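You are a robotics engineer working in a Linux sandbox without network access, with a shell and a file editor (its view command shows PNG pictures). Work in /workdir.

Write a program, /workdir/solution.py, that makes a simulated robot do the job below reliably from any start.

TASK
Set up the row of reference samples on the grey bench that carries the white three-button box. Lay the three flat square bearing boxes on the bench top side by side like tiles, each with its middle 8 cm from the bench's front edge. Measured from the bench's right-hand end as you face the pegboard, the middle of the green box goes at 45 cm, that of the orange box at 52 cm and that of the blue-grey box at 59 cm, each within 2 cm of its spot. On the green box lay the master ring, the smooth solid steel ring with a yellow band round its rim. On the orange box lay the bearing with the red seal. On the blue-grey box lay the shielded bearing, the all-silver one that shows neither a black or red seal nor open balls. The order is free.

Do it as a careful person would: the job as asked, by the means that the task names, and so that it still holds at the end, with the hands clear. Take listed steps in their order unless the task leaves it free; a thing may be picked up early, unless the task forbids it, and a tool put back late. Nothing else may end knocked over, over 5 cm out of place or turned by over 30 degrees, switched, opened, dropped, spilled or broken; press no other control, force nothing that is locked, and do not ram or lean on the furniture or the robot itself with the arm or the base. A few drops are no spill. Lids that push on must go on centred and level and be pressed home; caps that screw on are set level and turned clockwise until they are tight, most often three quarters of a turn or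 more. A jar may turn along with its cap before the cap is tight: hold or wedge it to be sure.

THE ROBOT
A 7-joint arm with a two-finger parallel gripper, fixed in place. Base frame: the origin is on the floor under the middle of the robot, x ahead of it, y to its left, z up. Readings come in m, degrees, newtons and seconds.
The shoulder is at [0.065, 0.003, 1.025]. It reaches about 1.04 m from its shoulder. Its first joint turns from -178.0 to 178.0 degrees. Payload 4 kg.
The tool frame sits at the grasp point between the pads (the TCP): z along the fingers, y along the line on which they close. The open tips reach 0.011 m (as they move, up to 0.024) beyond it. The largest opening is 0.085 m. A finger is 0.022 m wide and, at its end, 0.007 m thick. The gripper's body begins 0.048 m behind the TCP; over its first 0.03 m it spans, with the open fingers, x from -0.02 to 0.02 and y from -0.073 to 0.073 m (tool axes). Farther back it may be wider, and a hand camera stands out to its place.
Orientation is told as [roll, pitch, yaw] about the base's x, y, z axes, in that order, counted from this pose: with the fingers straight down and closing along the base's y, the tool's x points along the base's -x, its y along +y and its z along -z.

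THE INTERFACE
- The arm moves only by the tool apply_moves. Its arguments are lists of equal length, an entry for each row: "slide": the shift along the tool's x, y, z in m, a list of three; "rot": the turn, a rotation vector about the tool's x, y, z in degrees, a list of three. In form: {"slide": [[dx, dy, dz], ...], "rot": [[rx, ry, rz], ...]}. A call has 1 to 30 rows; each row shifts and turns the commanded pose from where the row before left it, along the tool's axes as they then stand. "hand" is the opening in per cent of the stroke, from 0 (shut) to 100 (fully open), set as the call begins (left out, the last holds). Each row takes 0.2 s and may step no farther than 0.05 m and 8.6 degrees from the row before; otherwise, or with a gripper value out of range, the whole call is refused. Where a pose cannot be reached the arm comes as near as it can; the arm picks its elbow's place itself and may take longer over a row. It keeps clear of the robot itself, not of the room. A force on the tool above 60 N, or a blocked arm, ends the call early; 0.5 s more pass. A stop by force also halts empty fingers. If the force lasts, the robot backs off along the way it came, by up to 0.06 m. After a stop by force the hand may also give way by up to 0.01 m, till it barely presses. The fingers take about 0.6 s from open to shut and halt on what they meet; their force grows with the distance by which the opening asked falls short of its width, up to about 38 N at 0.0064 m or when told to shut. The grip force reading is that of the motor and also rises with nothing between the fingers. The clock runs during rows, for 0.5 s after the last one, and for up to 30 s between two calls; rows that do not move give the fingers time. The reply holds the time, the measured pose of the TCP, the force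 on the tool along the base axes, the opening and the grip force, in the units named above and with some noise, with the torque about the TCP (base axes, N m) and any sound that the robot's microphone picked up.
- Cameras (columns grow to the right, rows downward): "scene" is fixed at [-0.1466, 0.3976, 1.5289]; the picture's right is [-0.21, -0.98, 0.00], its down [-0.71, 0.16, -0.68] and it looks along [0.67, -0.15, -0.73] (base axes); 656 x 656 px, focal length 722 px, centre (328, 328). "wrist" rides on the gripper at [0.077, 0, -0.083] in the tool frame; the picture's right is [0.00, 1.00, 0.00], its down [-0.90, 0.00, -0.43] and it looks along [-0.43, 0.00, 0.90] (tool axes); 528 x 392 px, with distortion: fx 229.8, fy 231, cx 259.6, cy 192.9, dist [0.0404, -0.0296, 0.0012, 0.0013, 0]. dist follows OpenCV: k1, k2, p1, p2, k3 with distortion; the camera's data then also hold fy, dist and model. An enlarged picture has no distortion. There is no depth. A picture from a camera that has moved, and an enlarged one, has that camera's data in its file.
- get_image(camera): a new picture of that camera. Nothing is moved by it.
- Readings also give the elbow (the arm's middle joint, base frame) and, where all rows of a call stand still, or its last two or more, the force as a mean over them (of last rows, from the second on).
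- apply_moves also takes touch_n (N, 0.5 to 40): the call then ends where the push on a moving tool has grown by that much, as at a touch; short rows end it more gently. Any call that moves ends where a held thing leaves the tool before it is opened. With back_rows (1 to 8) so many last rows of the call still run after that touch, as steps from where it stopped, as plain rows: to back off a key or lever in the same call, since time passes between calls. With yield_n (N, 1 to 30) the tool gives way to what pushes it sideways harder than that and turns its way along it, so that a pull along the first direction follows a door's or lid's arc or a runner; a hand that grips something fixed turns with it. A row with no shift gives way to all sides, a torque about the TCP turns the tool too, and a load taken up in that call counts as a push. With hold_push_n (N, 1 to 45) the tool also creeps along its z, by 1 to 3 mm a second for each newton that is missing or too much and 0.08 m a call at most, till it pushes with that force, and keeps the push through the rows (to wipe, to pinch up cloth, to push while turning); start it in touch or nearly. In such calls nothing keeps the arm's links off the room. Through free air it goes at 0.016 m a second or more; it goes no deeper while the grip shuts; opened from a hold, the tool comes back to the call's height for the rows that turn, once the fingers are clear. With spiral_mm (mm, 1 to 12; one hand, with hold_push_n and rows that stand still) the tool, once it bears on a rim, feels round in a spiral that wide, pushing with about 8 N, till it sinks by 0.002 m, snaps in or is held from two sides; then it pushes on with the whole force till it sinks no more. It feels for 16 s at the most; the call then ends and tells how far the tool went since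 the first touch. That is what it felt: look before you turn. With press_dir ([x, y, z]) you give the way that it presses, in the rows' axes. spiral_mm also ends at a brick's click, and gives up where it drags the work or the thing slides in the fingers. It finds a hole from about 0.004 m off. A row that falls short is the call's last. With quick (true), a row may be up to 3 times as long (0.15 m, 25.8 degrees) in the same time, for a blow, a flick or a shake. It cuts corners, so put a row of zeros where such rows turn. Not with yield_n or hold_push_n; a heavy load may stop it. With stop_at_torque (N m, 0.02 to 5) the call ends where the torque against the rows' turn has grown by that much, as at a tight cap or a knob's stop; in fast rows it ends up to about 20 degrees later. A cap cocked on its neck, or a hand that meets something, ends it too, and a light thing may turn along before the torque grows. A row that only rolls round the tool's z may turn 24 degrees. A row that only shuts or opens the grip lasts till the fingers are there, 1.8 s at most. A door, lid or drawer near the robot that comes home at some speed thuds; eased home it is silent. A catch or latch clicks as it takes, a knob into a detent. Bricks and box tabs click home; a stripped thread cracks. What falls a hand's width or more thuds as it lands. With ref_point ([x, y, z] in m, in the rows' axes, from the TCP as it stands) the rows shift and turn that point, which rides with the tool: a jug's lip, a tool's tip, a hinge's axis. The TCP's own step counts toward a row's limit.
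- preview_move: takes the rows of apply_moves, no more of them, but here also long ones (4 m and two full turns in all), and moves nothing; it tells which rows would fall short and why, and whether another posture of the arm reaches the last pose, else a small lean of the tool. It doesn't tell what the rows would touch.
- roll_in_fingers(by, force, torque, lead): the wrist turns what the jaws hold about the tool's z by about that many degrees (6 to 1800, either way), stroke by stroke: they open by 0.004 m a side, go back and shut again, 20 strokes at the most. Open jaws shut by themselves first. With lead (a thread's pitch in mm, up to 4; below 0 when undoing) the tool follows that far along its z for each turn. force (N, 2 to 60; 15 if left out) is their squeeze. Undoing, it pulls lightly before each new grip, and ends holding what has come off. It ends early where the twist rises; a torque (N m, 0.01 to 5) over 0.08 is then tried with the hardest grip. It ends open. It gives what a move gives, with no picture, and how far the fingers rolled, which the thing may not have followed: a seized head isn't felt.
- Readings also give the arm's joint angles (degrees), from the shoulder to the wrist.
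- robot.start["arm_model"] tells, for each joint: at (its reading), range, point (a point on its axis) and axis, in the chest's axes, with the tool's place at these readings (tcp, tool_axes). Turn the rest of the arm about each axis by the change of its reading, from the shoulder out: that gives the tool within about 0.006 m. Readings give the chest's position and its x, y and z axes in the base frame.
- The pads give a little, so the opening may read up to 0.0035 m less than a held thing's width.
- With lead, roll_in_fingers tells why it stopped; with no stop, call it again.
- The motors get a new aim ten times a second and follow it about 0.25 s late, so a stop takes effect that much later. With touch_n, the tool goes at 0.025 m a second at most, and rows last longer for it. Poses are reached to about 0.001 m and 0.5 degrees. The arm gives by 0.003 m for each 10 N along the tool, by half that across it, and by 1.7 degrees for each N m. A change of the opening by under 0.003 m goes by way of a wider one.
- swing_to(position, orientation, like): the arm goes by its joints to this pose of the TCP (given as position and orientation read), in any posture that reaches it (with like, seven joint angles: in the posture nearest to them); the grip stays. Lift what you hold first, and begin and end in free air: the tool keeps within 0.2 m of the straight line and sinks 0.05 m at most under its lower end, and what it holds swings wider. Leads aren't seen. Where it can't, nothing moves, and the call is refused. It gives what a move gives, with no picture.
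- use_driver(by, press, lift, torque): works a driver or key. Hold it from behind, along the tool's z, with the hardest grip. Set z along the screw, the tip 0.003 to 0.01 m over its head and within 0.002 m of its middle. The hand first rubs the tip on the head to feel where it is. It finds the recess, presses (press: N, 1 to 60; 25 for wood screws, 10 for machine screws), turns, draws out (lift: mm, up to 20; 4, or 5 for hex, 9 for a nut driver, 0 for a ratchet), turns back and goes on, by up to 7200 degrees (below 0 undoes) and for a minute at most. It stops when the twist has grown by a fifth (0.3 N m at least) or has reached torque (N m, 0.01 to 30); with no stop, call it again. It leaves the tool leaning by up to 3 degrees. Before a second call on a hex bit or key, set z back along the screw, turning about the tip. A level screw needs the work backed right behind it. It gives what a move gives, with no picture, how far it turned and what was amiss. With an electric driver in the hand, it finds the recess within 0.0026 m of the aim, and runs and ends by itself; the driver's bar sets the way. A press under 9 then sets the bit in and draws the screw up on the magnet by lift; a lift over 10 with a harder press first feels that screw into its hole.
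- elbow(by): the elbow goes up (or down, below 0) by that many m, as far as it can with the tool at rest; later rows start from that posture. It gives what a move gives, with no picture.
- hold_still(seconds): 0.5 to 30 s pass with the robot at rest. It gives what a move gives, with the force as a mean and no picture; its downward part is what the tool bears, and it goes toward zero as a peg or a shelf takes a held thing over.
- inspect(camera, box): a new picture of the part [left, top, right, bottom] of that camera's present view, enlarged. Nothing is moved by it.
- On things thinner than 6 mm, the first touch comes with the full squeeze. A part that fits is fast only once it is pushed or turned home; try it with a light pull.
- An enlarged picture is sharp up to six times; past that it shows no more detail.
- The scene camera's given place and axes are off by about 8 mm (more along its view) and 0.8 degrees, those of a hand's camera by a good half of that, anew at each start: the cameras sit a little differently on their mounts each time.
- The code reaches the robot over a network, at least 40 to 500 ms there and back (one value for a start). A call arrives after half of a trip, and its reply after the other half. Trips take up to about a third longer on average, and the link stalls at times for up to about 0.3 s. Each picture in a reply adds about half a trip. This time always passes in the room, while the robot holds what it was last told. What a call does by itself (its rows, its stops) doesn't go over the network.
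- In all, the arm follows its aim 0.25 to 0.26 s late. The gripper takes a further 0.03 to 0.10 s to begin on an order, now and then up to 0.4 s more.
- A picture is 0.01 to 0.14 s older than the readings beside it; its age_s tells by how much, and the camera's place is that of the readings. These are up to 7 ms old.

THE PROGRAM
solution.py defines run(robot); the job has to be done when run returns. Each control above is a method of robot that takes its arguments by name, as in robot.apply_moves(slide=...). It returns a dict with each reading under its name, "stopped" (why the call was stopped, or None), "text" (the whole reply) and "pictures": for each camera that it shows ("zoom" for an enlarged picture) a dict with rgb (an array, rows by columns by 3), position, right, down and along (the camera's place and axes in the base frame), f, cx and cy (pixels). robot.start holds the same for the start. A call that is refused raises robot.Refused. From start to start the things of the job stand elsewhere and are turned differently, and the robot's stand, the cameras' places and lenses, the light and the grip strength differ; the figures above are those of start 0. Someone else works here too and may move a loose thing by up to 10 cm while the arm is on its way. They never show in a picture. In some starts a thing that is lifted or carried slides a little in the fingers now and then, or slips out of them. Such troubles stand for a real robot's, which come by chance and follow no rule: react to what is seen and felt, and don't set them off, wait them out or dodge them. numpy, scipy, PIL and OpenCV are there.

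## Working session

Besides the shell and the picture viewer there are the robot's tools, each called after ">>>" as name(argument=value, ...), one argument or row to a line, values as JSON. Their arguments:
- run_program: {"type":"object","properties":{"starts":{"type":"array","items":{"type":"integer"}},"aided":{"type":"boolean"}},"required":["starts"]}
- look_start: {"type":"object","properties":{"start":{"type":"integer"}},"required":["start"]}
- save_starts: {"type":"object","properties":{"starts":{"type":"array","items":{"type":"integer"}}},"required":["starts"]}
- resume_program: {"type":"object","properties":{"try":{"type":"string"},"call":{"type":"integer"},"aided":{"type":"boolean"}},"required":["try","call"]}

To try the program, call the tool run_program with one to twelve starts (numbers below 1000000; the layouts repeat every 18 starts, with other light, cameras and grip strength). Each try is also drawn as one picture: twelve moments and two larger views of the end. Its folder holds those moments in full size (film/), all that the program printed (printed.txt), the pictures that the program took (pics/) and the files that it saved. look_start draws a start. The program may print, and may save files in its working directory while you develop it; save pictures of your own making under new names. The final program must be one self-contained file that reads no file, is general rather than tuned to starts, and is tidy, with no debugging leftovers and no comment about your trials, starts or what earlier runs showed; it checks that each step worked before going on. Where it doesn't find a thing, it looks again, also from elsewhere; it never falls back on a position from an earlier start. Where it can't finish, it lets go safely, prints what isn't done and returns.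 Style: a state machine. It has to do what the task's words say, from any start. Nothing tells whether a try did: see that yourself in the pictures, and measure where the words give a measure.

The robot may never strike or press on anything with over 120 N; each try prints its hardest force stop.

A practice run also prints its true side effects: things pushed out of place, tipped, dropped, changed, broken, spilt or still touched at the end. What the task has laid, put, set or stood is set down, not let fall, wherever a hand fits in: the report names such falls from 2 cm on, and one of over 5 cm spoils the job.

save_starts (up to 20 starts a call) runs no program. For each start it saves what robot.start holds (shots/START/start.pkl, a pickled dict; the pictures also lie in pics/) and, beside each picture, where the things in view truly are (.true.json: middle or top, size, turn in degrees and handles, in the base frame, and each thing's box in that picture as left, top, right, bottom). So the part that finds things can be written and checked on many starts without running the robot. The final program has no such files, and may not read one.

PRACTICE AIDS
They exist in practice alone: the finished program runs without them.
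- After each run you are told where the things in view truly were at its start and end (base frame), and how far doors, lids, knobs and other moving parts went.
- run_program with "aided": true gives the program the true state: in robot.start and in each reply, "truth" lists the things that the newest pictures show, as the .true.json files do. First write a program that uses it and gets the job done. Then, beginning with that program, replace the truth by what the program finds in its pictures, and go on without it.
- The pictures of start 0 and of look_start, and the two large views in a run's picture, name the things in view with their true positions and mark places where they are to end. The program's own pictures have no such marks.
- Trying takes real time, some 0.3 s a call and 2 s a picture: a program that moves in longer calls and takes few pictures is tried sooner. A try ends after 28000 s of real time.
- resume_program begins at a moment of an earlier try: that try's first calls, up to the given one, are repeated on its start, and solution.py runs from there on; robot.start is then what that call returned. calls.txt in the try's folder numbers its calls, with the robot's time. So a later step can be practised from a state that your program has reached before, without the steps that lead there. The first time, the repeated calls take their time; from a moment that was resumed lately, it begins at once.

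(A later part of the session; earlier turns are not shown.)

View /workdir/view/scene0.png

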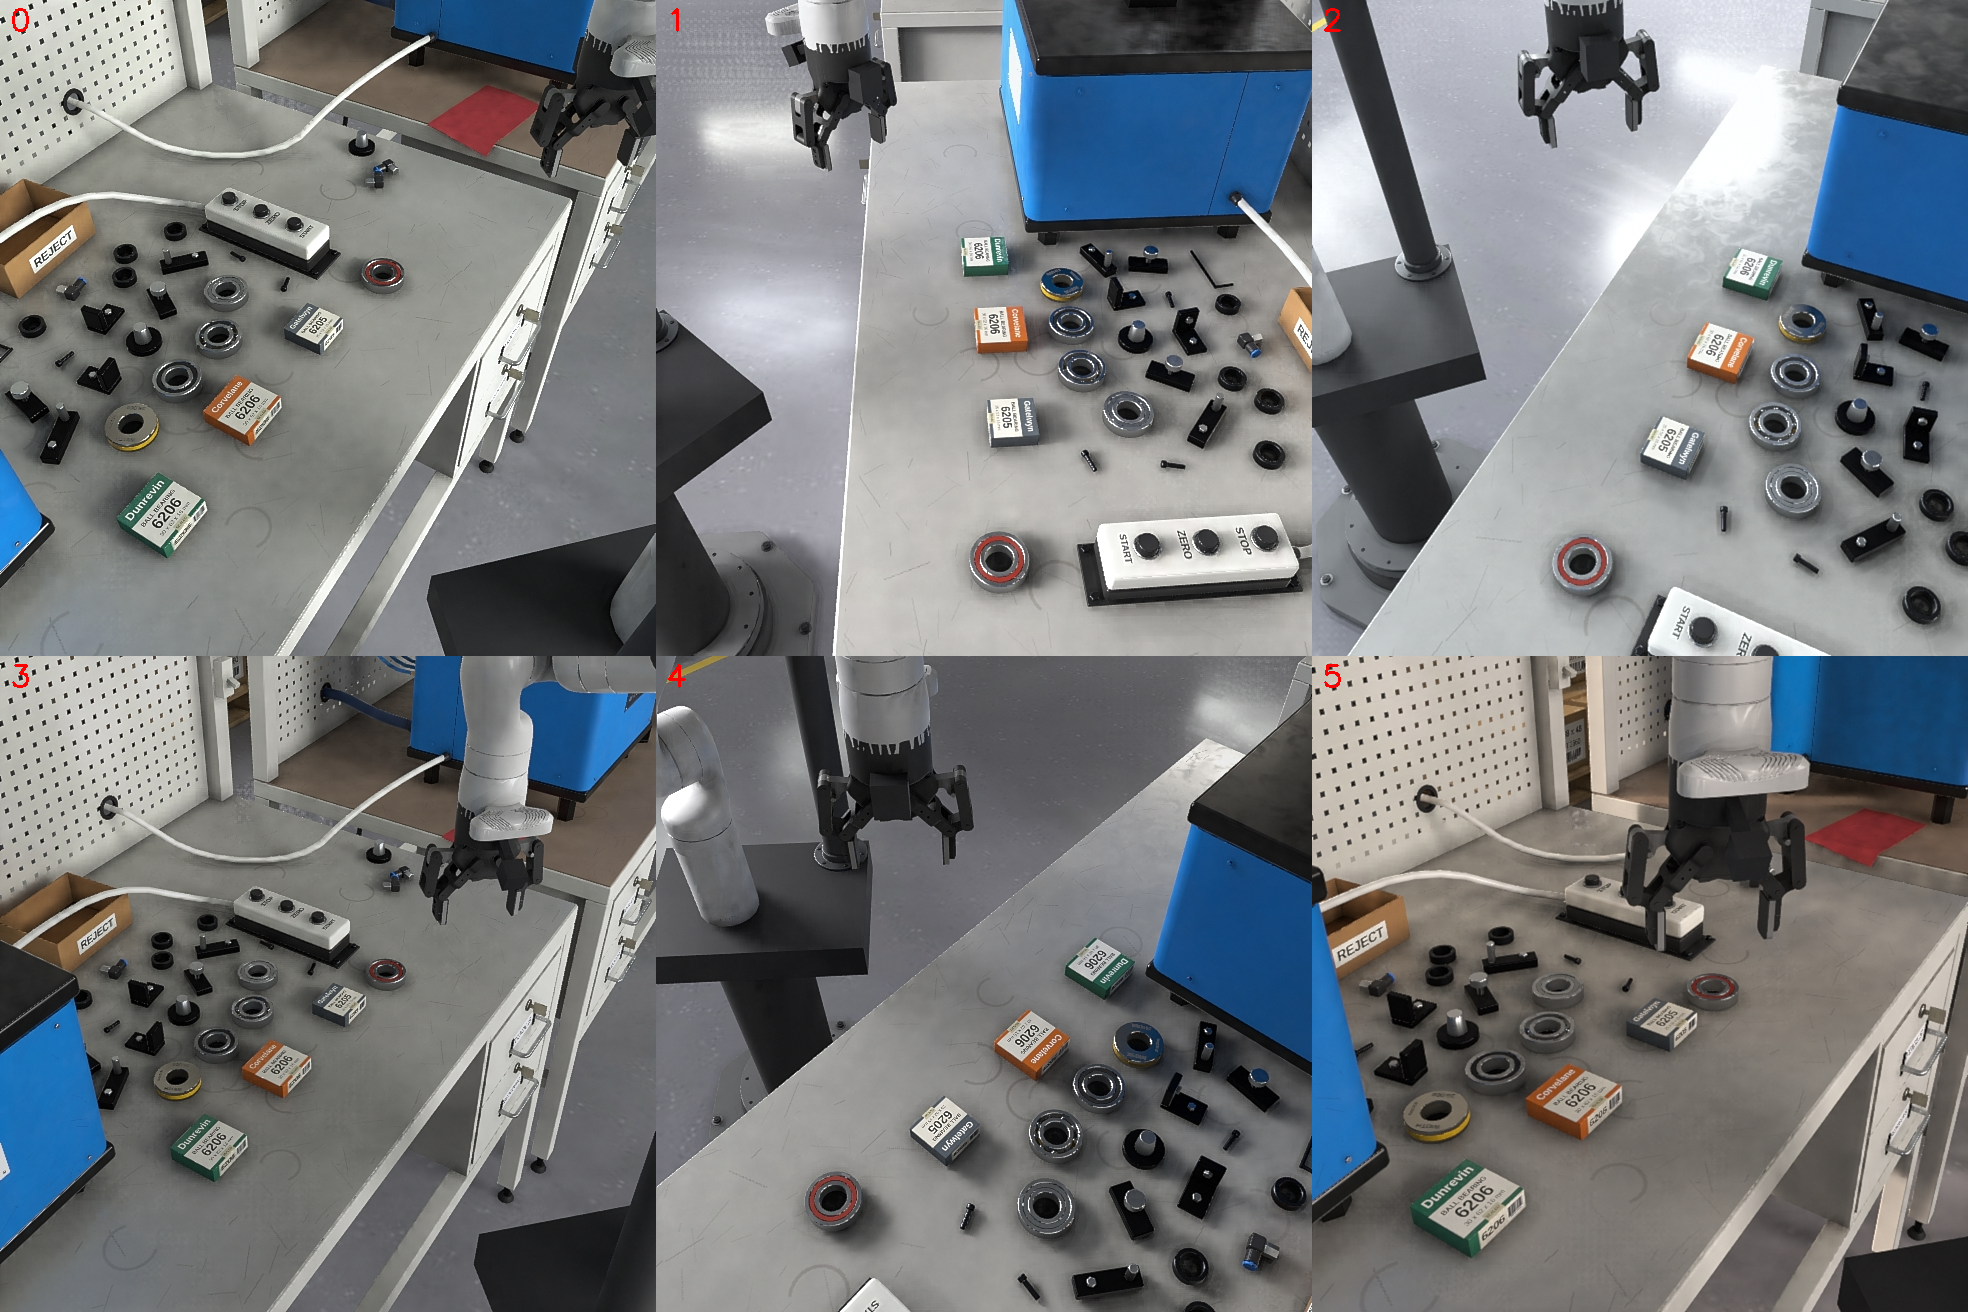

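View /workdir/view/scene1.png

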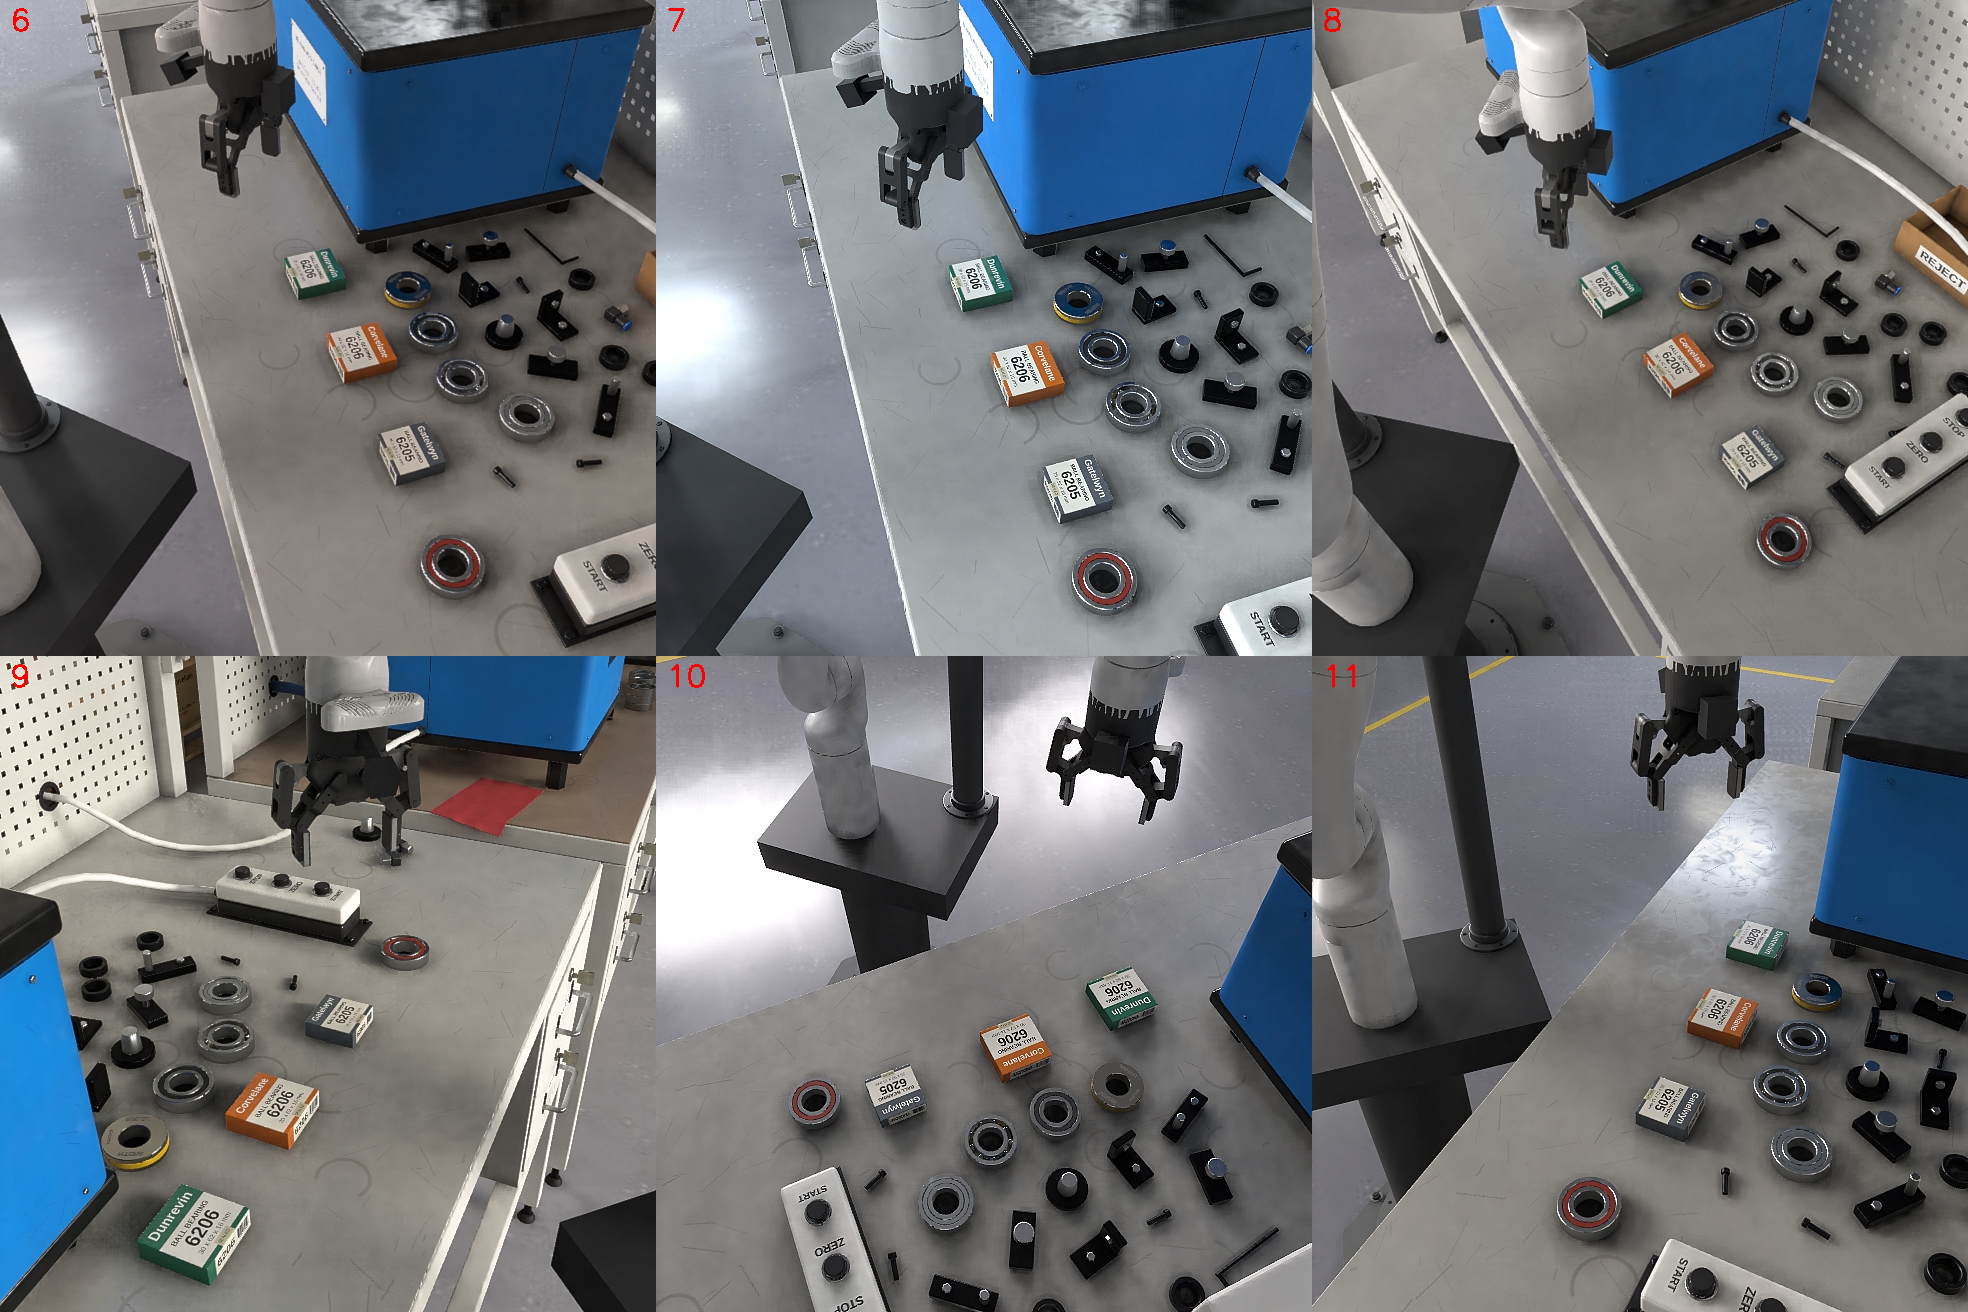

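View /workdir/view/scene2.png

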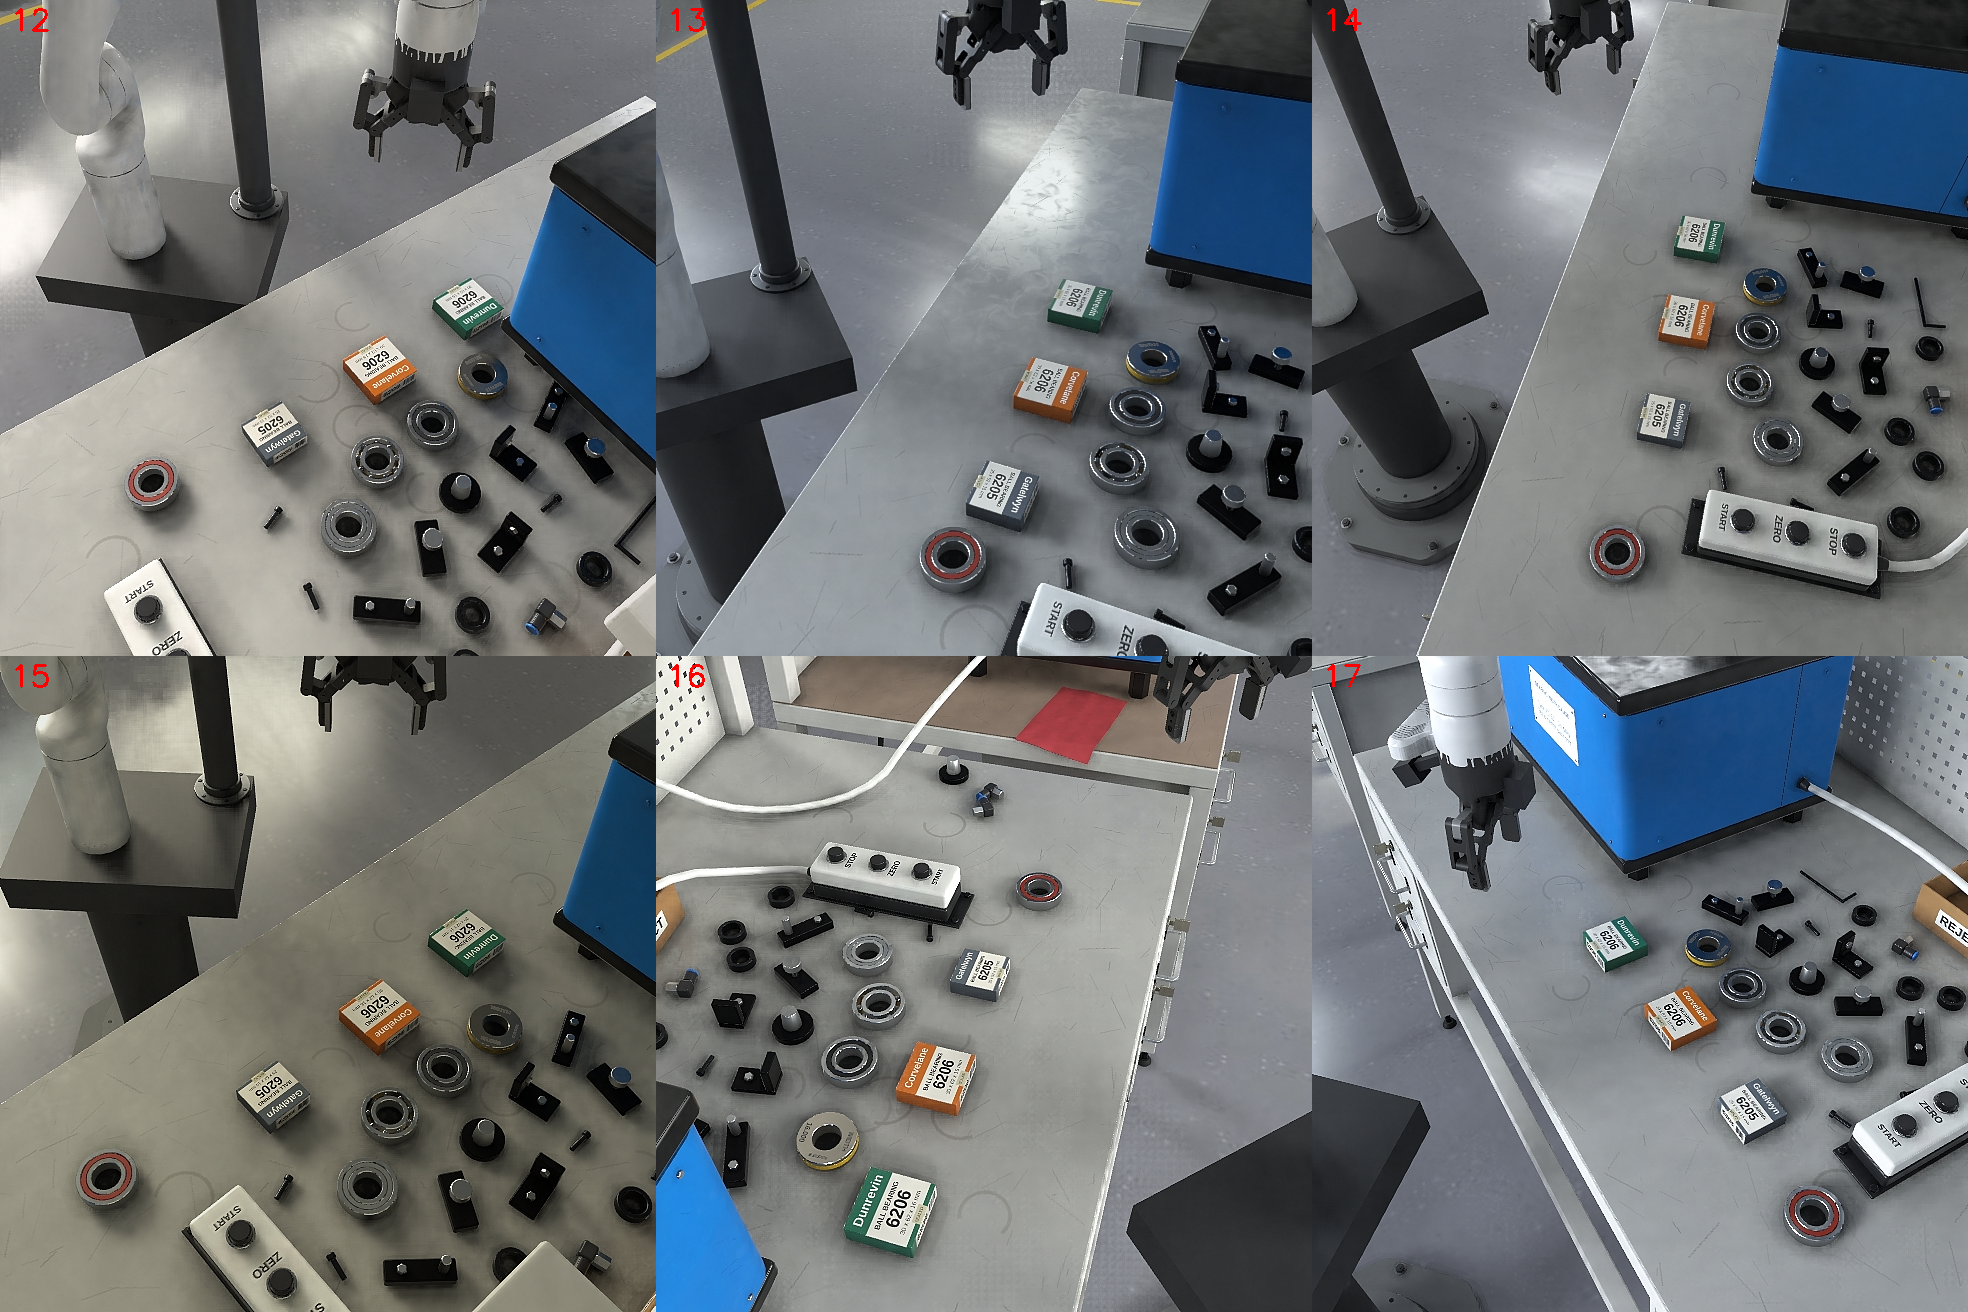

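```bash
cd /workdir; python3 -c "
import pickle,numpy as np,json
for s in range(18):
    d=pickle.load(open(f'shots/{s}/start.pkl','rb'))
    t=json.load(open(f'shots/{s}/pics/000_scene.true.json'))['things']
    b=[x for x in t if x['name']=='width bench top'][0]
    a=np.radians(b['yaw']);u=np.array([np.cos(a),np.sin(a)]);v=np.array([-np.sin(a),np.cos(a)])
    c=np.array(b['top'][:2])+u*b['size'][0]/2-v*b['size'][1]/2
    print(s,b,'corner',c.round(3),'tcp',d['position'],d['orientation'],'chest',d['chest position'],'cam',d['pictures']['scene']['position'],d['pictures']['scene']['f'])
    for x in t:
        if 'size' in x and 'centre' in x:
            p=np.array(x['centre'][:2])-c
            print('    ',x['name'],round(-p@u,3),round(p@v,3),x['size'],round((x['yaw']-b['yaw']+45)%90-45),x['tilt'],x['foot_top_z'],'r',np.hypot(*x['centre'][:2]).round(2), 'box' in x)
"
```

```text
0 {'name': 'width bench top', 'top': [0.447, 0.599, 0.8], 'size': [1.405, 0.7], 'yaw': -45.0} corner [ 0.696 -0.145] tcp [0.4585, -0.0395, 1.0548] [0.0, -0.1, 0.0] chest [0.0, 0.0, 1.0246] cam [-0.1466  0.3976  1.5289] 722.1
     bearing box 0.755 0.151 [0.068, 0.068, 0.022] 0 0 [0.8, 0.822] r 0.56 True
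     bearing box 0.595 0.16 [0.068, 0.068, 0.022] 0 0 [0.8, 0.822] r 0.55 True
     bearing box 0.435 0.16 [0.058, 0.058, 0.021] 0 0 [0.8, 0.821] r 0.57 True
     width master ring 0.685 0.26 [0.062, 0.059, 0.016] 27 0 [0.8, 0.816] r 0.66 True
     red sealed bearing 0.293 0.133 [0.062, 0.059, 0.016] 28 0 [0.8, 0.816] r 0.6 True
     shielded bearing 0.44 0.305 [0.062, 0.059, 0.016] 26 0 [0.8, 0.816] r 0.71 True
     m-six by twenty-two cap screw 0.377 0.247 [0.028, 0.009, 0.01] 20 0 [0.8, 0.81] r 0.67 True
1 {'name': 'width bench top', 'top': [0.482, 0.635, 0.8], 'size': [1.405, 0.7], 'yaw': -45.0} corner [ 0.731 -0.109] tcp [0.1519, 0.434, 1.0245] [0.0, 0.0, 0.0] chest [-0.0, -0.0001, 1.0248] cam [ 0.7925 -0.075   1.4986] 704.0
     bearing box 0.825 0.15 [0.068, 0.068, 0.022] 0 0 [0.8, 0.822] r 0.63 True
     bearing box 0.664 0.16 [0.068, 0.068, 0.022] 0 0 [0.8, 0.822] r 0.6 True
     bearing box 0.505 0.16 [0.058, 0.058, 0.021] 0 0 [0.8, 0.821] r 0.61 True
     width master ring 0.754 0.26 [0.062, 0.059, 0.016] 27 0 [0.8, 0.816] r 0.72 True
     red sealed bearing 0.326 0.128 [0.062, 0.059, 0.016] -45 0 [0.8, 0.816] r 0.63 True
     shielded bearing 0.509 0.305 [0.062, 0.059, 0.016] 26 0 [0.8, 0.816] r 0.75 True
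     black sealed bearing 0.669 0.26 [0.062, 0.059, 0.016] -36 0 [0.8, 0.816] r 0.7 True
     probe holder 0.809 0.325 [0.07, 0.022, 0.04] 25 0 [0.8, 0.84] r 0.79 True
     open bearing 0.584 0.26 [0.062, 0.059, 0.016] -36 0 [0.8, 0.816] r 0.7 True
     sensor bracket 0.719 0.35 [0.05, 0.03, 0.042] 10 0 [0.8, 0.842] r 0.8 True
2 {'name': 'width bench top', 'top': [0.447, 0.67, 0.8], 'size': [1.405, 0.7], 'yaw': -45.0} corner [ 0.696 -0.074] tcp [0.2097, 0.3917, 1.0993] [0.0, 0.0, 0.0] chest [-0.0001, -0.0001, 1.0248] cam [0.8689 0.2139 1.5182] 719.3
     bearing box 0.828 0.15 [0.068, 0.068, 0.022] 0 0 [0.8, 0.822] r 0.65 True
     bearing box 0.668 0.16 [0.068, 0.068, 0.022] 0 0 [0.8, 0.822] r 0.61 True
     bearing box 0.508 0.16 [0.058, 0.058, 0.021] 0 0 [0.8, 0.821] r 0.6 True
     width master ring 0.765 0.243 [0.062, 0.059, 0.016] -14 0 [0.8, 0.816] r 0.72 True
     red sealed bearing 0.338 0.13 [0.062, 0.059, 0.016] 0 0 [0.8, 0.816] r 0.61 True
     shielded bearing 0.513 0.305 [0.062, 0.059, 0.016] 26 0 [0.8, 0.816] r 0.75 True
     black sealed bearing 0.673 0.259 [0.062, 0.059, 0.016] -36 0 [0.8, 0.816] r 0.71 True
     open bearing 0.587 0.26 [0.062, 0.059, 0.016] -36 0 [0.8, 0.816] r 0.7 True
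3 {'name': 'width bench top', 'top': [0.482, 0.635, 0.8], 'size': [1.405, 0.7], 'yaw': -45.0} corner [ 0.731 -0.109] tcp [0.4111, 0.1637, 1.0484] [0.0, 0.0, 0.1] chest [-0.0, 0.0, 1.0248] cam [-0.4337  0.5395  1.6569] 901.2
     bearing box 0.746 0.15 [0.068, 0.068, 0.022] 0 0 [0.8, 0.822] r 0.61 True
     bearing box 0.586 0.16 [0.068, 0.068, 0.022] 0 0 [0.8, 0.822] r 0.6 True
     bearing box 0.425 0.16 [0.058, 0.058, 0.021] 0 0 [0.8, 0.821] r 0.62 True
     width master ring 0.676 0.259 [0.062, 0.059, 0.016] 27 0 [0.8, 0.816] r 0.7 True
     red sealed bearing 0.322 0.139 [0.062, 0.059, 0.016] 0 0 [0.8, 0.816] r 0.64 True
     shielded bearing 0.43 0.305 [0.062, 0.059, 0.016] 26 0 [0.8, 0.816] r 0.76 True
     m-six by twenty-two cap screw 0.368 0.246 [0.028, 0.009, 0.01] 20 0 [0.8, 0.81] r 0.72 True
     open bearing 0.505 0.26 [0.062, 0.059, 0.016] -36 0 [0.8, 0.816] r 0.71 True
     black sealed bearing 0.59 0.26 [0.062, 0.059, 0.016] -36 0 [0.8, 0.816] r 0.7 True
4 {'name': 'width bench top', 'top': [0.518, 0.599, 0.8], 'size': [1.405, 0.7], 'yaw': -45.0} corner [ 0.767 -0.145] tcp [0.3472, 0.3015, 1.0831] [0.0, 0.0, 0.0] chest [0.0001, -0.0, 1.0247] cam [0.9347 0.3446 1.5754] 737.5
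     bearing box 0.835 0.15 [0.068, 0.068, 0.022] 0 0 [0.8, 0.822] r 0.62 True
     bearing box 0.674 0.16 [0.068, 0.068, 0.022] 0 0 [0.8, 0.822] r 0.6 True
     bearing box 0.514 0.16 [0.058, 0.058, 0.021] 0 0 [0.8, 0.821] r 0.61 True
     width master ring 0.764 0.26 [0.062, 0.059, 0.016] 27 0 [0.8, 0.816] r 0.71 True
     red sealed bearing 0.374 0.127 [0.062, 0.059, 0.016] 19 0 [0.8, 0.816] r 0.63 True
     shielded bearing 0.519 0.305 [0.062, 0.059, 0.016] 26 0 [0.8, 0.816] r 0.76 True
     open bearing 0.594 0.26 [0.062, 0.059, 0.016] -36 0 [0.8, 0.816] r 0.7 True
     black sealed bearing 0.679 0.26 [0.062, 0.059, 0.016] -36 0 [0.8, 0.816] r 0.7 True
     m-six by twenty-two cap screw 0.457 0.246 [0.028, 0.009, 0.01] 20 0 [0.8, 0.81] r 0.71 True
     locating mandrel 0.649 0.345 [0.048, 0.048, 0.034] 0 0 [0.8, 0.834] r 0.78 True
     sensor bracket 0.729 0.35 [0.05, 0.03, 0.042] 10 0 [0.8, 0.842] r 0.79 True
5 {'name': 'width bench top', 'top': [0.447, 0.599, 0.8], 'size': [1.405, 0.7], 'yaw': -45.0} corner [ 0.696 -0.145] tcp [0.2957, 0.3101, 1.0153] [0.0, 0.0, 0.0] chest [0.0, 0.0, 1.0249] cam [-0.3011  0.484   1.3456] 838.1
     bearing box 0.815 0.15 [0.068, 0.068, 0.022] 0 0 [0.8, 0.822] r 0.58 True
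     bearing box 0.655 0.16 [0.068, 0.068, 0.022] 0 0 [0.8, 0.822] r 0.55 True
     bearing box 0.495 0.16 [0.058, 0.058, 0.021] 0 0 [0.8, 0.821] r 0.56 True
     width master ring 0.746 0.26 [0.062, 0.059, 0.016] 27 0 [0.8, 0.816] r 0.67 True
     red sealed bearing 0.402 0.147 [0.062, 0.059, 0.016] -15 0 [0.8, 0.816] r 0.57 True
     shielded bearing 0.5 0.305 [0.062, 0.059, 0.016] 26 0 [0.8, 0.816] r 0.7 True
     open bearing 0.575 0.261 [0.062, 0.059, 0.016] -36 0 [0.8, 0.816] r 0.65 True
     black sealed bearing 0.661 0.26 [0.062, 0.059, 0.016] -36 0 [0.8, 0.816] r 0.65 True
     m-six by twenty-two cap screw 0.437 0.246 [0.028, 0.009, 0.01] 20 0 [0.8, 0.81] r 0.65 True
     locating mandrel 0.63 0.346 [0.048, 0.048, 0.034] 0 0 [0.8, 0.834] r 0.74 True
     sensor bracket 0.71 0.351 [0.05, 0.03, 0.042] 10 0 [0.8, 0.842] r 0.75 True
6 {'name': 'width bench top', 'top': [0.412, 0.564, 0.8], 'size': [1.405, 0.7], 'yaw': -45.0} corner [ 0.661 -0.18 ] tcp [0.1407, 0.4377, 1.0217] [0.0, 0.0, 0.0] chest [0.0, 0.0001, 1.0249] cam [ 0.5548 -0.1808  1.5007] 765.2
     bearing box 0.836 0.15 [0.068, 0.068, 0.022] 0 0 [0.8, 0.822] r 0.55 True
     bearing box 0.676 0.16 [0.068, 0.068, 0.022] 0 0 [0.8, 0.822] r 0.51 True
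     bearing box 0.517 0.16 [0.058, 0.058, 0.021] 0 0 [0.8, 0.821] r 0.51 True
     width master ring 0.766 0.259 [0.062, 0.059, 0.016] 27 0 [0.8, 0.816] r 0.62 True
     red sealed bearing 0.381 0.147 [0.062, 0.059, 0.016] -35 0 [0.8, 0.816] r 0.53 True
     shielded bearing 0.521 0.305 [0.062, 0.059, 0.016] 26 0 [0.8, 0.816] r 0.65 True
     black sealed bearing 0.681 0.259 [0.062, 0.059, 0.016] -36 0 [0.8, 0.816] r 0.61 True
     probe holder 0.821 0.325 [0.07, 0.022, 0.04] 25 0 [0.8, 0.84] r 0.7 True
     sensor bracket 0.731 0.35 [0.05, 0.03, 0.042] 10 0 [0.8, 0.842] r 0.7 True
     open bearing 0.596 0.259 [0.062, 0.059, 0.016] -36 0 [0.8, 0.816] r 0.6 True
     locating mandrel 0.651 0.345 [0.048, 0.048, 0.034] 0 0 [0.8, 0.834] r 0.69 True
     toe clamp 0.806 0.4 [0.06, 0.026, 0.036] -10 0 [0.8, 0.836] r 0.77 True
     m-six by twenty-two cap screw 0.728 0.415 [0.028, 0.009, 0.01] 0 0 [0.8, 0.81] r 0.77 True
7 {'name': 'width bench top', 'top': [0.447, 0.599, 0.8], 'size': [1.405, 0.7], 'yaw': -45.0} corner [ 0.696 -0.145] tcp [0.2088, 0.4638, 1.0159] [0.0, 0.0, 0.0] chest [0.0, -0.0, 1.0247] cam [ 0.5738 -0.0816  1.5387] 777.6
     bearing box 0.828 0.151 [0.068, 0.068, 0.022] 0 0 [0.8, 0.822] r 0.59 True
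     bearing box 0.669 0.16 [0.068, 0.068, 0.022] 0 0 [0.8, 0.822] r 0.56 True
     bearing box 0.508 0.16 [0.058, 0.058, 0.021] 0 0 [0.8, 0.821] r 0.56 True
     width master ring 0.758 0.26 [0.062, 0.059, 0.016] 27 0 [0.8, 0.816] r 0.67 True
     red sealed bearing 0.407 0.149 [0.062, 0.059, 0.016] -40 0 [0.8, 0.816] r 0.57 True
     shielded bearing 0.513 0.305 [0.062, 0.059, 0.016] 26 0 [0.8, 0.816] r 0.7 True
     black sealed bearing 0.674 0.26 [0.062, 0.059, 0.016] -36 0 [0.8, 0.816] r 0.65 True
     probe holder 0.814 0.325 [0.07, 0.022, 0.04] 25 0 [0.8, 0.84] r 0.75 True
     open bearing 0.588 0.261 [0.062, 0.059, 0.016] -36 0 [0.8, 0.816] r 0.65 True
     sensor bracket 0.723 0.351 [0.05, 0.03, 0.042] 10 0 [0.8, 0.842] r 0.75 True
     locating mandrel 0.643 0.346 [0.048, 0.048, 0.034] 0 0 [0.8, 0.834] r 0.74 True
     toe clamp 0.798 0.4 [0.06, 0.026, 0.036] -10 0 [0.8, 0.836] r 0.82 True
     m-six by twenty-two cap screw 0.72 0.416 [0.028, 0.009, 0.01] 0 0 [0.8, 0.81] r 0.82 True
8 {'name': 'width bench top', 'top': [0.412, 0.564, 0.8], 'size': [1.405, 0.7], 'yaw': -45.0} corner [ 0.661 -0.18 ] tcp [0.2083, 0.41, 0.9987] [0.0, 0.0, 0.0] chest [0.0, 0.0, 1.0248] cam [ 0.4252 -0.1735  1.6074] 714.2
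     bearing box 0.743 0.15 [0.068, 0.068, 0.022] 0 0 [0.8, 0.822] r 0.51 True
     bearing box 0.583 0.16 [0.068, 0.068, 0.022] 0 0 [0.8, 0.822] r 0.5 True
     bearing box 0.423 0.16 [0.058, 0.058, 0.021] 0 0 [0.8, 0.821] r 0.53 True
     width master ring 0.674 0.26 [0.062, 0.059, 0.016] 27 0 [0.8, 0.816] r 0.61 True
     red sealed bearing 0.32 0.127 [0.062, 0.059, 0.016] -37 0 [0.8, 0.816] r 0.54 True
     shielded bearing 0.428 0.305 [0.062, 0.059, 0.016] 26 0 [0.8, 0.816] r 0.67 True
     black sealed bearing 0.588 0.259 [0.062, 0.059, 0.016] -36 0 [0.8, 0.816] r 0.6 True
     probe holder 0.728 0.325 [0.07, 0.022, 0.04] 25 0 [0.8, 0.84] r 0.68 True
     sensor bracket 0.638 0.349 [0.05, 0.03, 0.042] 10 0 [0.8, 0.842] r 0.69 True
     open bearing 0.503 0.259 [0.062, 0.059, 0.016] -36 0 [0.8, 0.816] r 0.61 True
     toe clamp 0.713 0.4 [0.06, 0.026, 0.036] -10 0 [0.8, 0.836] r 0.75 True
     locating mandrel 0.558 0.344 [0.048, 0.048, 0.034] 0 0 [0.8, 0.834] r 0.69 True
     m-six by twenty-two cap screw 0.635 0.414 [0.028, 0.009, 0.01] 0 0 [0.8, 0.81] r 0.76 True
9 {'name': 'width bench top', 'top': [0.447, 0.599, 0.8], 'size': [1.405, 0.7], 'yaw': -45.0} corner [ 0.696 -0.145] tcp [0.4622, 0.3137, 1.017] [0.0, 0.0, 0.0] chest [-0.0001, 0.0, 1.0246] cam [-0.2663  0.5961  1.3673] 846.1
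     bearing box 0.829 0.15 [0.068, 0.068, 0.022] 0 0 [0.8, 0.822] r 0.59 True
     bearing box 0.669 0.16 [0.068, 0.068, 0.022] 0 0 [0.8, 0.822] r 0.56 True
     bearing box 0.509 0.16 [0.058, 0.058, 0.021] 0 0 [0.8, 0.821] r 0.56 True
     width master ring 0.759 0.261 [0.062, 0.059, 0.016] 27 0 [0.8, 0.816] r 0.67 True
     red sealed bearing 0.341 0.144 [0.062, 0.059, 0.016] -27 0 [0.8, 0.816] r 0.59 True
     shielded bearing 0.514 0.305 [0.062, 0.059, 0.016] 26 0 [0.8, 0.816] r 0.7 True
     m-six by twenty-two cap screw 0.451 0.246 [0.028, 0.009, 0.01] 20 0 [0.8, 0.81] r 0.65 True
     open bearing 0.589 0.26 [0.062, 0.059, 0.016] -36 0 [0.8, 0.816] r 0.65 True
     m-six by twenty-two cap screw 0.439 0.344 [0.028, 0.009, 0.01] -10 0 [0.8, 0.81] r 0.75 True
     black sealed bearing 0.674 0.26 [0.062, 0.059, 0.016] -36 0 [0.8, 0.816] r 0.65 True
10 {'name': 'width bench top', 'top': [0.483, 0.635, 0.8], 'size': [1.405, 0.7], 'yaw': -45.0} corner [ 0.732 -0.109] tcp [0.1945, 0.4479, 1.0264] [0.0, 0.0, 0.0] chest [-0.0, -0.0001, 1.0248] cam [0.8566 0.5418 1.5932] 708.7
     bearing box 0.753 0.149 [0.068, 0.068, 0.022] 0 0 [0.8, 0.822] r 0.61 True
     bearing box 0.593 0.16 [0.068, 0.068, 0.022] 0 0 [0.8, 0.822] r 0.6 True
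     bearing box 0.433 0.16 [0.058, 0.058, 0.021] 0 0 [0.8, 0.821] r 0.62 True
     width master ring 0.683 0.259 [0.062, 0.059, 0.016] 27 0 [0.8, 0.816] r 0.71 True
     red sealed bearing 0.341 0.127 [0.062, 0.059, 0.016] 20 0 [0.8, 0.816] r 0.62 True
     shielded bearing 0.438 0.305 [0.062, 0.059, 0.016] 26 0 [0.8, 0.816] r 0.76 True
     black sealed bearing 0.598 0.259 [0.062, 0.059, 0.016] -36 0 [0.8, 0.816] r 0.7 True
     probe holder 0.738 0.325 [0.07, 0.022, 0.04] 25 0 [0.8, 0.84] r 0.78 True
     sensor bracket 0.648 0.349 [0.05, 0.03, 0.042] 10 0 [0.8, 0.842] r 0.79 True
     open bearing 0.513 0.259 [0.062, 0.059, 0.016] -36 0 [0.8, 0.816] r 0.7 True
     toe clamp 0.723 0.399 [0.06, 0.026, 0.036] -10 0 [0.8, 0.836] r 0.85 True
     locating mandrel 0.568 0.344 [0.048, 0.048, 0.034] 0 0 [0.8, 0.834] r 0.79 True
11 {'name': 'width bench top', 'top': [0.412, 0.564, 0.8], 'size': [1.405, 0.7], 'yaw': -45.0} corner [ 0.661 -0.18 ] tcp [0.196, 0.3989, 1.0618] [0.0, 0.0, 0.0] chest [0.0, 0.0, 1.0247] cam [0.909  0.0822 1.4421] 746.4
     bearing box 0.823 0.15 [0.068, 0.068, 0.022] 0 0 [0.8, 0.822] r 0.54 True
     bearing box 0.664 0.16 [0.068, 0.068, 0.022] 0 0 [0.8, 0.822] r 0.5 True
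     bearing box 0.504 0.16 [0.058, 0.058, 0.021] 0 0 [0.8, 0.821] r 0.51 True
     width master ring 0.764 0.25 [0.062, 0.059, 0.016] 11 0 [0.8, 0.816] r 0.61 True
     red sealed bearing 0.358 0.139 [0.062, 0.059, 0.016] 36 0 [0.8, 0.816] r 0.53 True
     shielded bearing 0.509 0.305 [0.062, 0.059, 0.016] 26 0 [0.8, 0.816] r 0.65 True
     black sealed bearing 0.669 0.26 [0.062, 0.059, 0.016] -36 0 [0.8, 0.816] r 0.6 True
     open bearing 0.584 0.259 [0.062, 0.059, 0.016] -36 0 [0.8, 0.816] r 0.6 True
     probe holder 0.809 0.325 [0.07, 0.022, 0.04] 25 0 [0.8, 0.84] r 0.7 True
     sensor bracket 0.719 0.35 [0.05, 0.03, 0.042] 10 0 [0.8, 0.842] r 0.7 True
     locating mandrel 0.639 0.344 [0.048, 0.048, 0.034] 0 0 [0.8, 0.834] r 0.69 True
     toe clamp 0.794 0.4 [0.06, 0.026, 0.036] -10 0 [0.8, 0.836] r 0.77 True
12 {'name': 'width bench top', 'top': [0.412, 0.564, 0.8], 'size': [1.405, 0.7], 'yaw': -45.0} corner [ 0.661 -0.18 ] tcp [0.1598, 0.4309, 1.0565] [0.0, 0.0, 0.0] chest [-0.0001, 0.0, 1.0247] cam [0.7868 0.4428 1.5721] 714.7
     bearing box 0.846 0.15 [0.068, 0.068, 0.022] 0 0 [0.8, 0.822] r 0.55 True
     bearing box 0.686 0.16 [0.068, 0.068, 0.022] 0 0 [0.8, 0.822] r 0.51 True
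     bearing box 0.526 0.16 [0.058, 0.058, 0.021] 0 0 [0.8, 0.821] r 0.5 True
     width master ring 0.789 0.243 [0.062, 0.059, 0.016] -8 0 [0.8, 0.816] r 0.61 True
     red sealed bearing 0.376 0.132 [0.062, 0.059, 0.016] -1 0 [0.8, 0.816] r 0.52 True
     shielded bearing 0.531 0.305 [0.062, 0.059, 0.016] 26 0 [0.8, 0.816] r 0.65 True
     black sealed bearing 0.691 0.259 [0.062, 0.059, 0.016] -36 0 [0.8, 0.816] r 0.61 True
     probe holder 0.831 0.325 [0.07, 0.022, 0.04] 25 0 [0.8, 0.84] r 0.71 True
     open bearing 0.606 0.259 [0.062, 0.059, 0.016] -36 0 [0.8, 0.816] r 0.6 True
     sensor bracket 0.741 0.349 [0.05, 0.03, 0.042] 10 0 [0.8, 0.842] r 0.7 True
     locating mandrel 0.661 0.344 [0.048, 0.048, 0.034] 0 0 [0.8, 0.834] r 0.69 True
     toe clamp 0.816 0.4 [0.06, 0.026, 0.036] -10 0 [0.8, 0.836] r 0.77 True
13 {'name': 'width bench top', 'top': [0.447, 0.599, 0.8], 'size': [1.405, 0.7], 'yaw': -45.0} corner [ 0.696 -0.145] tcp [0.1757, 0.4248, 1.0813] [0.0, 0.0, 0.0] chest [0.0001, -0.0, 1.0249] cam [0.937  0.0677 1.4471] 783.6
     bearing box 0.762 0.151 [0.068, 0.068, 0.022] 0 0 [0.8, 0.822] r 0.57 True
     bearing box 0.602 0.16 [0.068, 0.068, 0.022] 0 0 [0.8, 0.822] r 0.55 True
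     bearing box 0.442 0.16 [0.058, 0.058, 0.021] 0 0 [0.8, 0.821] r 0.57 True
     width master ring 0.692 0.26 [0.062, 0.059, 0.016] 27 0 [0.8, 0.816] r 0.66 True
     red sealed bearing 0.358 0.141 [0.062, 0.059, 0.016] 37 0 [0.8, 0.816] r 0.58 True
     shielded bearing 0.447 0.305 [0.062, 0.059, 0.016] 26 0 [0.8, 0.816] r 0.71 True
     black sealed bearing 0.607 0.26 [0.062, 0.059, 0.016] -36 0 [0.8, 0.816] r 0.65 True
     probe holder 0.747 0.325 [0.07, 0.022, 0.04] 25 0 [0.8, 0.84] r 0.73 True
     sensor bracket 0.657 0.35 [0.05, 0.03, 0.042] 10 0 [0.8, 0.842] r 0.74 True
     open bearing 0.522 0.26 [0.062, 0.059, 0.016] -36 0 [0.8, 0.816] r 0.65 True
14 {'name': 'width bench top', 'top': [0.482, 0.635, 0.8], 'size': [1.405, 0.7], 'yaw': -45.0} corner [ 0.731 -0.109] tcp [0.1211, 0.4435, 1.023] [0.1, -0.1, 0.1] chest [0.0002, -0.0, 1.0249] cam [0.8599 0.0691 1.5845] 678.4
     bearing box 0.753 0.151 [0.068, 0.068, 0.022] 0 0 [0.8, 0.822] r 0.61 True
     bearing box 0.594 0.16 [0.068, 0.068, 0.022] 0 0 [0.8, 0.822] r 0.6 True
     bearing box 0.434 0.16 [0.058, 0.058, 0.021] 0 0 [0.8, 0.821] r 0.62 True
     width master ring 0.683 0.26 [0.062, 0.059, 0.016] 27 0 [0.8, 0.816] r 0.71 True
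     red sealed bearing 0.258 0.143 [0.062, 0.059, 0.016] 0 0 [0.8, 0.816] r 0.67 True
     shielded bearing 0.439 0.305 [0.062, 0.059, 0.016] 26 0 [0.8, 0.816] r 0.76 True
     black sealed bearing 0.599 0.26 [0.062, 0.059, 0.016] -36 0 [0.8, 0.816] r 0.7 True
     probe holder 0.739 0.325 [0.07, 0.022, 0.04] 25 0 [0.8, 0.84] r 0.78 True
15 {'name': 'width bench top', 'top': [0.482, 0.635, 0.8], 'size': [1.405, 0.7], 'yaw': -45.0} corner [ 0.731 -0.109] tcp [0.2251, 0.401, 1.0769] [0.0, 0.0, 0.0] chest [-0.0001, 0.0002, 1.0248] cam [0.9732 0.3932 1.5948] 831.9
     bearing box 0.758 0.15 [0.068, 0.068, 0.022] 0 0 [0.8, 0.822] r 0.61 True
     bearing box 0.599 0.16 [0.068, 0.068, 0.022] 0 0 [0.8, 0.822] r 0.6 True
     bearing box 0.439 0.16 [0.058, 0.058, 0.021] 0 0 [0.8, 0.821] r 0.62 True
     width master ring 0.689 0.26 [0.062, 0.059, 0.016] 27 0 [0.8, 0.816] r 0.71 True
     red sealed bearing 0.251 0.122 [0.062, 0.059, 0.016] -7 0 [0.8, 0.816] r 0.66 True
     shielded bearing 0.444 0.305 [0.062, 0.059, 0.016] 26 0 [0.8, 0.816] r 0.76 True
     black sealed bearing 0.604 0.26 [0.062, 0.059, 0.016] -36 0 [0.8, 0.816] r 0.7 True
     probe holder 0.744 0.325 [0.07, 0.022, 0.04] 25 0 [0.8, 0.84] r 0.78 True
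     open bearing 0.518 0.26 [0.062, 0.059, 0.016] -36 0 [0.8, 0.816] r 0.7 True
     sensor bracket 0.654 0.351 [0.05, 0.03, 0.042] 10 0 [0.8, 0.842] r 0.79 True
16 {'name': 'width bench top', 'top': [0.412, 0.564, 0.8], 'size': [1.405, 0.7], 'yaw': -45.0} corner [ 0.661 -0.18 ] tcp [0.4347, -0.0205, 1.1022] [0.0, 0.0, 0.0] chest [0.0001, 0.0, 1.0247] cam [-0.1217  0.5242  1.5335] 816.0
     bearing box 0.741 0.15 [0.068, 0.068, 0.022] 0 0 [0.8, 0.822] r 0.51 True
     bearing box 0.582 0.16 [0.068, 0.068, 0.022] 0 0 [0.8, 0.822] r 0.5 True
     bearing box 0.422 0.16 [0.058, 0.058, 0.021] 0 0 [0.8, 0.821] r 0.53 True
     width master ring 0.688 0.242 [0.062, 0.059, 0.016] 3 0 [0.8, 0.816] r 0.59 True
     red sealed bearing 0.252 0.13 [0.062, 0.059, 0.016] 0 0 [0.8, 0.816] r 0.58 True
     shielded bearing 0.427 0.305 [0.062, 0.059, 0.016] 26 0 [0.8, 0.816] r 0.67 True
     m-six by twenty-two cap screw 0.364 0.246 [0.028, 0.009, 0.01] 20 0 [0.8, 0.81] r 0.63 True
17 {'name': 'width bench top', 'top': [0.518, 0.599, 0.8], 'size': [1.405, 0.7], 'yaw': -45.0} corner [ 0.767 -0.145] tcp [0.2391, 0.3927, 1.0206] [0.0, 0.0, 0.0] chest [0.0, -0.0001, 1.0247] cam [ 0.5878 -0.2161  1.563 ] 757.4
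     bearing box 0.748 0.15 [0.068, 0.068, 0.022] 0 0 [0.8, 0.822] r 0.6 True
     bearing box 0.588 0.16 [0.068, 0.068, 0.022] 0 0 [0.8, 0.822] r 0.6 True
     bearing box 0.428 0.16 [0.058, 0.058, 0.021] 0 0 [0.8, 0.821] r 0.64 True
     width master ring 0.678 0.26 [0.062, 0.059, 0.016] 27 0 [0.8, 0.816] r 0.7 True
     red sealed bearing 0.292 0.144 [0.062, 0.059, 0.016] 38 0 [0.8, 0.816] r 0.68 True
     shielded bearing 0.433 0.305 [0.062, 0.059, 0.016] 26 0 [0.8, 0.816] r 0.77 True
     black sealed bearing 0.593 0.26 [0.062, 0.059, 0.016] -36 0 [0.8, 0.816] r 0.7 True
     probe holder 0.733 0.325 [0.07, 0.022, 0.04] 25 0 [0.8, 0.84] r 0.77 True
     sensor bracket 0.643 0.35 [0.05, 0.03, 0.042] 10 0 [0.8, 0.842] r 0.79 True
     open bearing 0.508 0.26 [0.062, 0.059, 0.016] -36 0 [0.8, 0.816] r 0.71 True
     locating mandrel 0.563 0.345 [0.048, 0.048, 0.034] 0 0 [0.8, 0.834] r 0.79 True
     toe clamp 0.719 0.4 [0.06, 0.026, 0.036] -10 0 [0.8, 0.836] r 0.84 True
```

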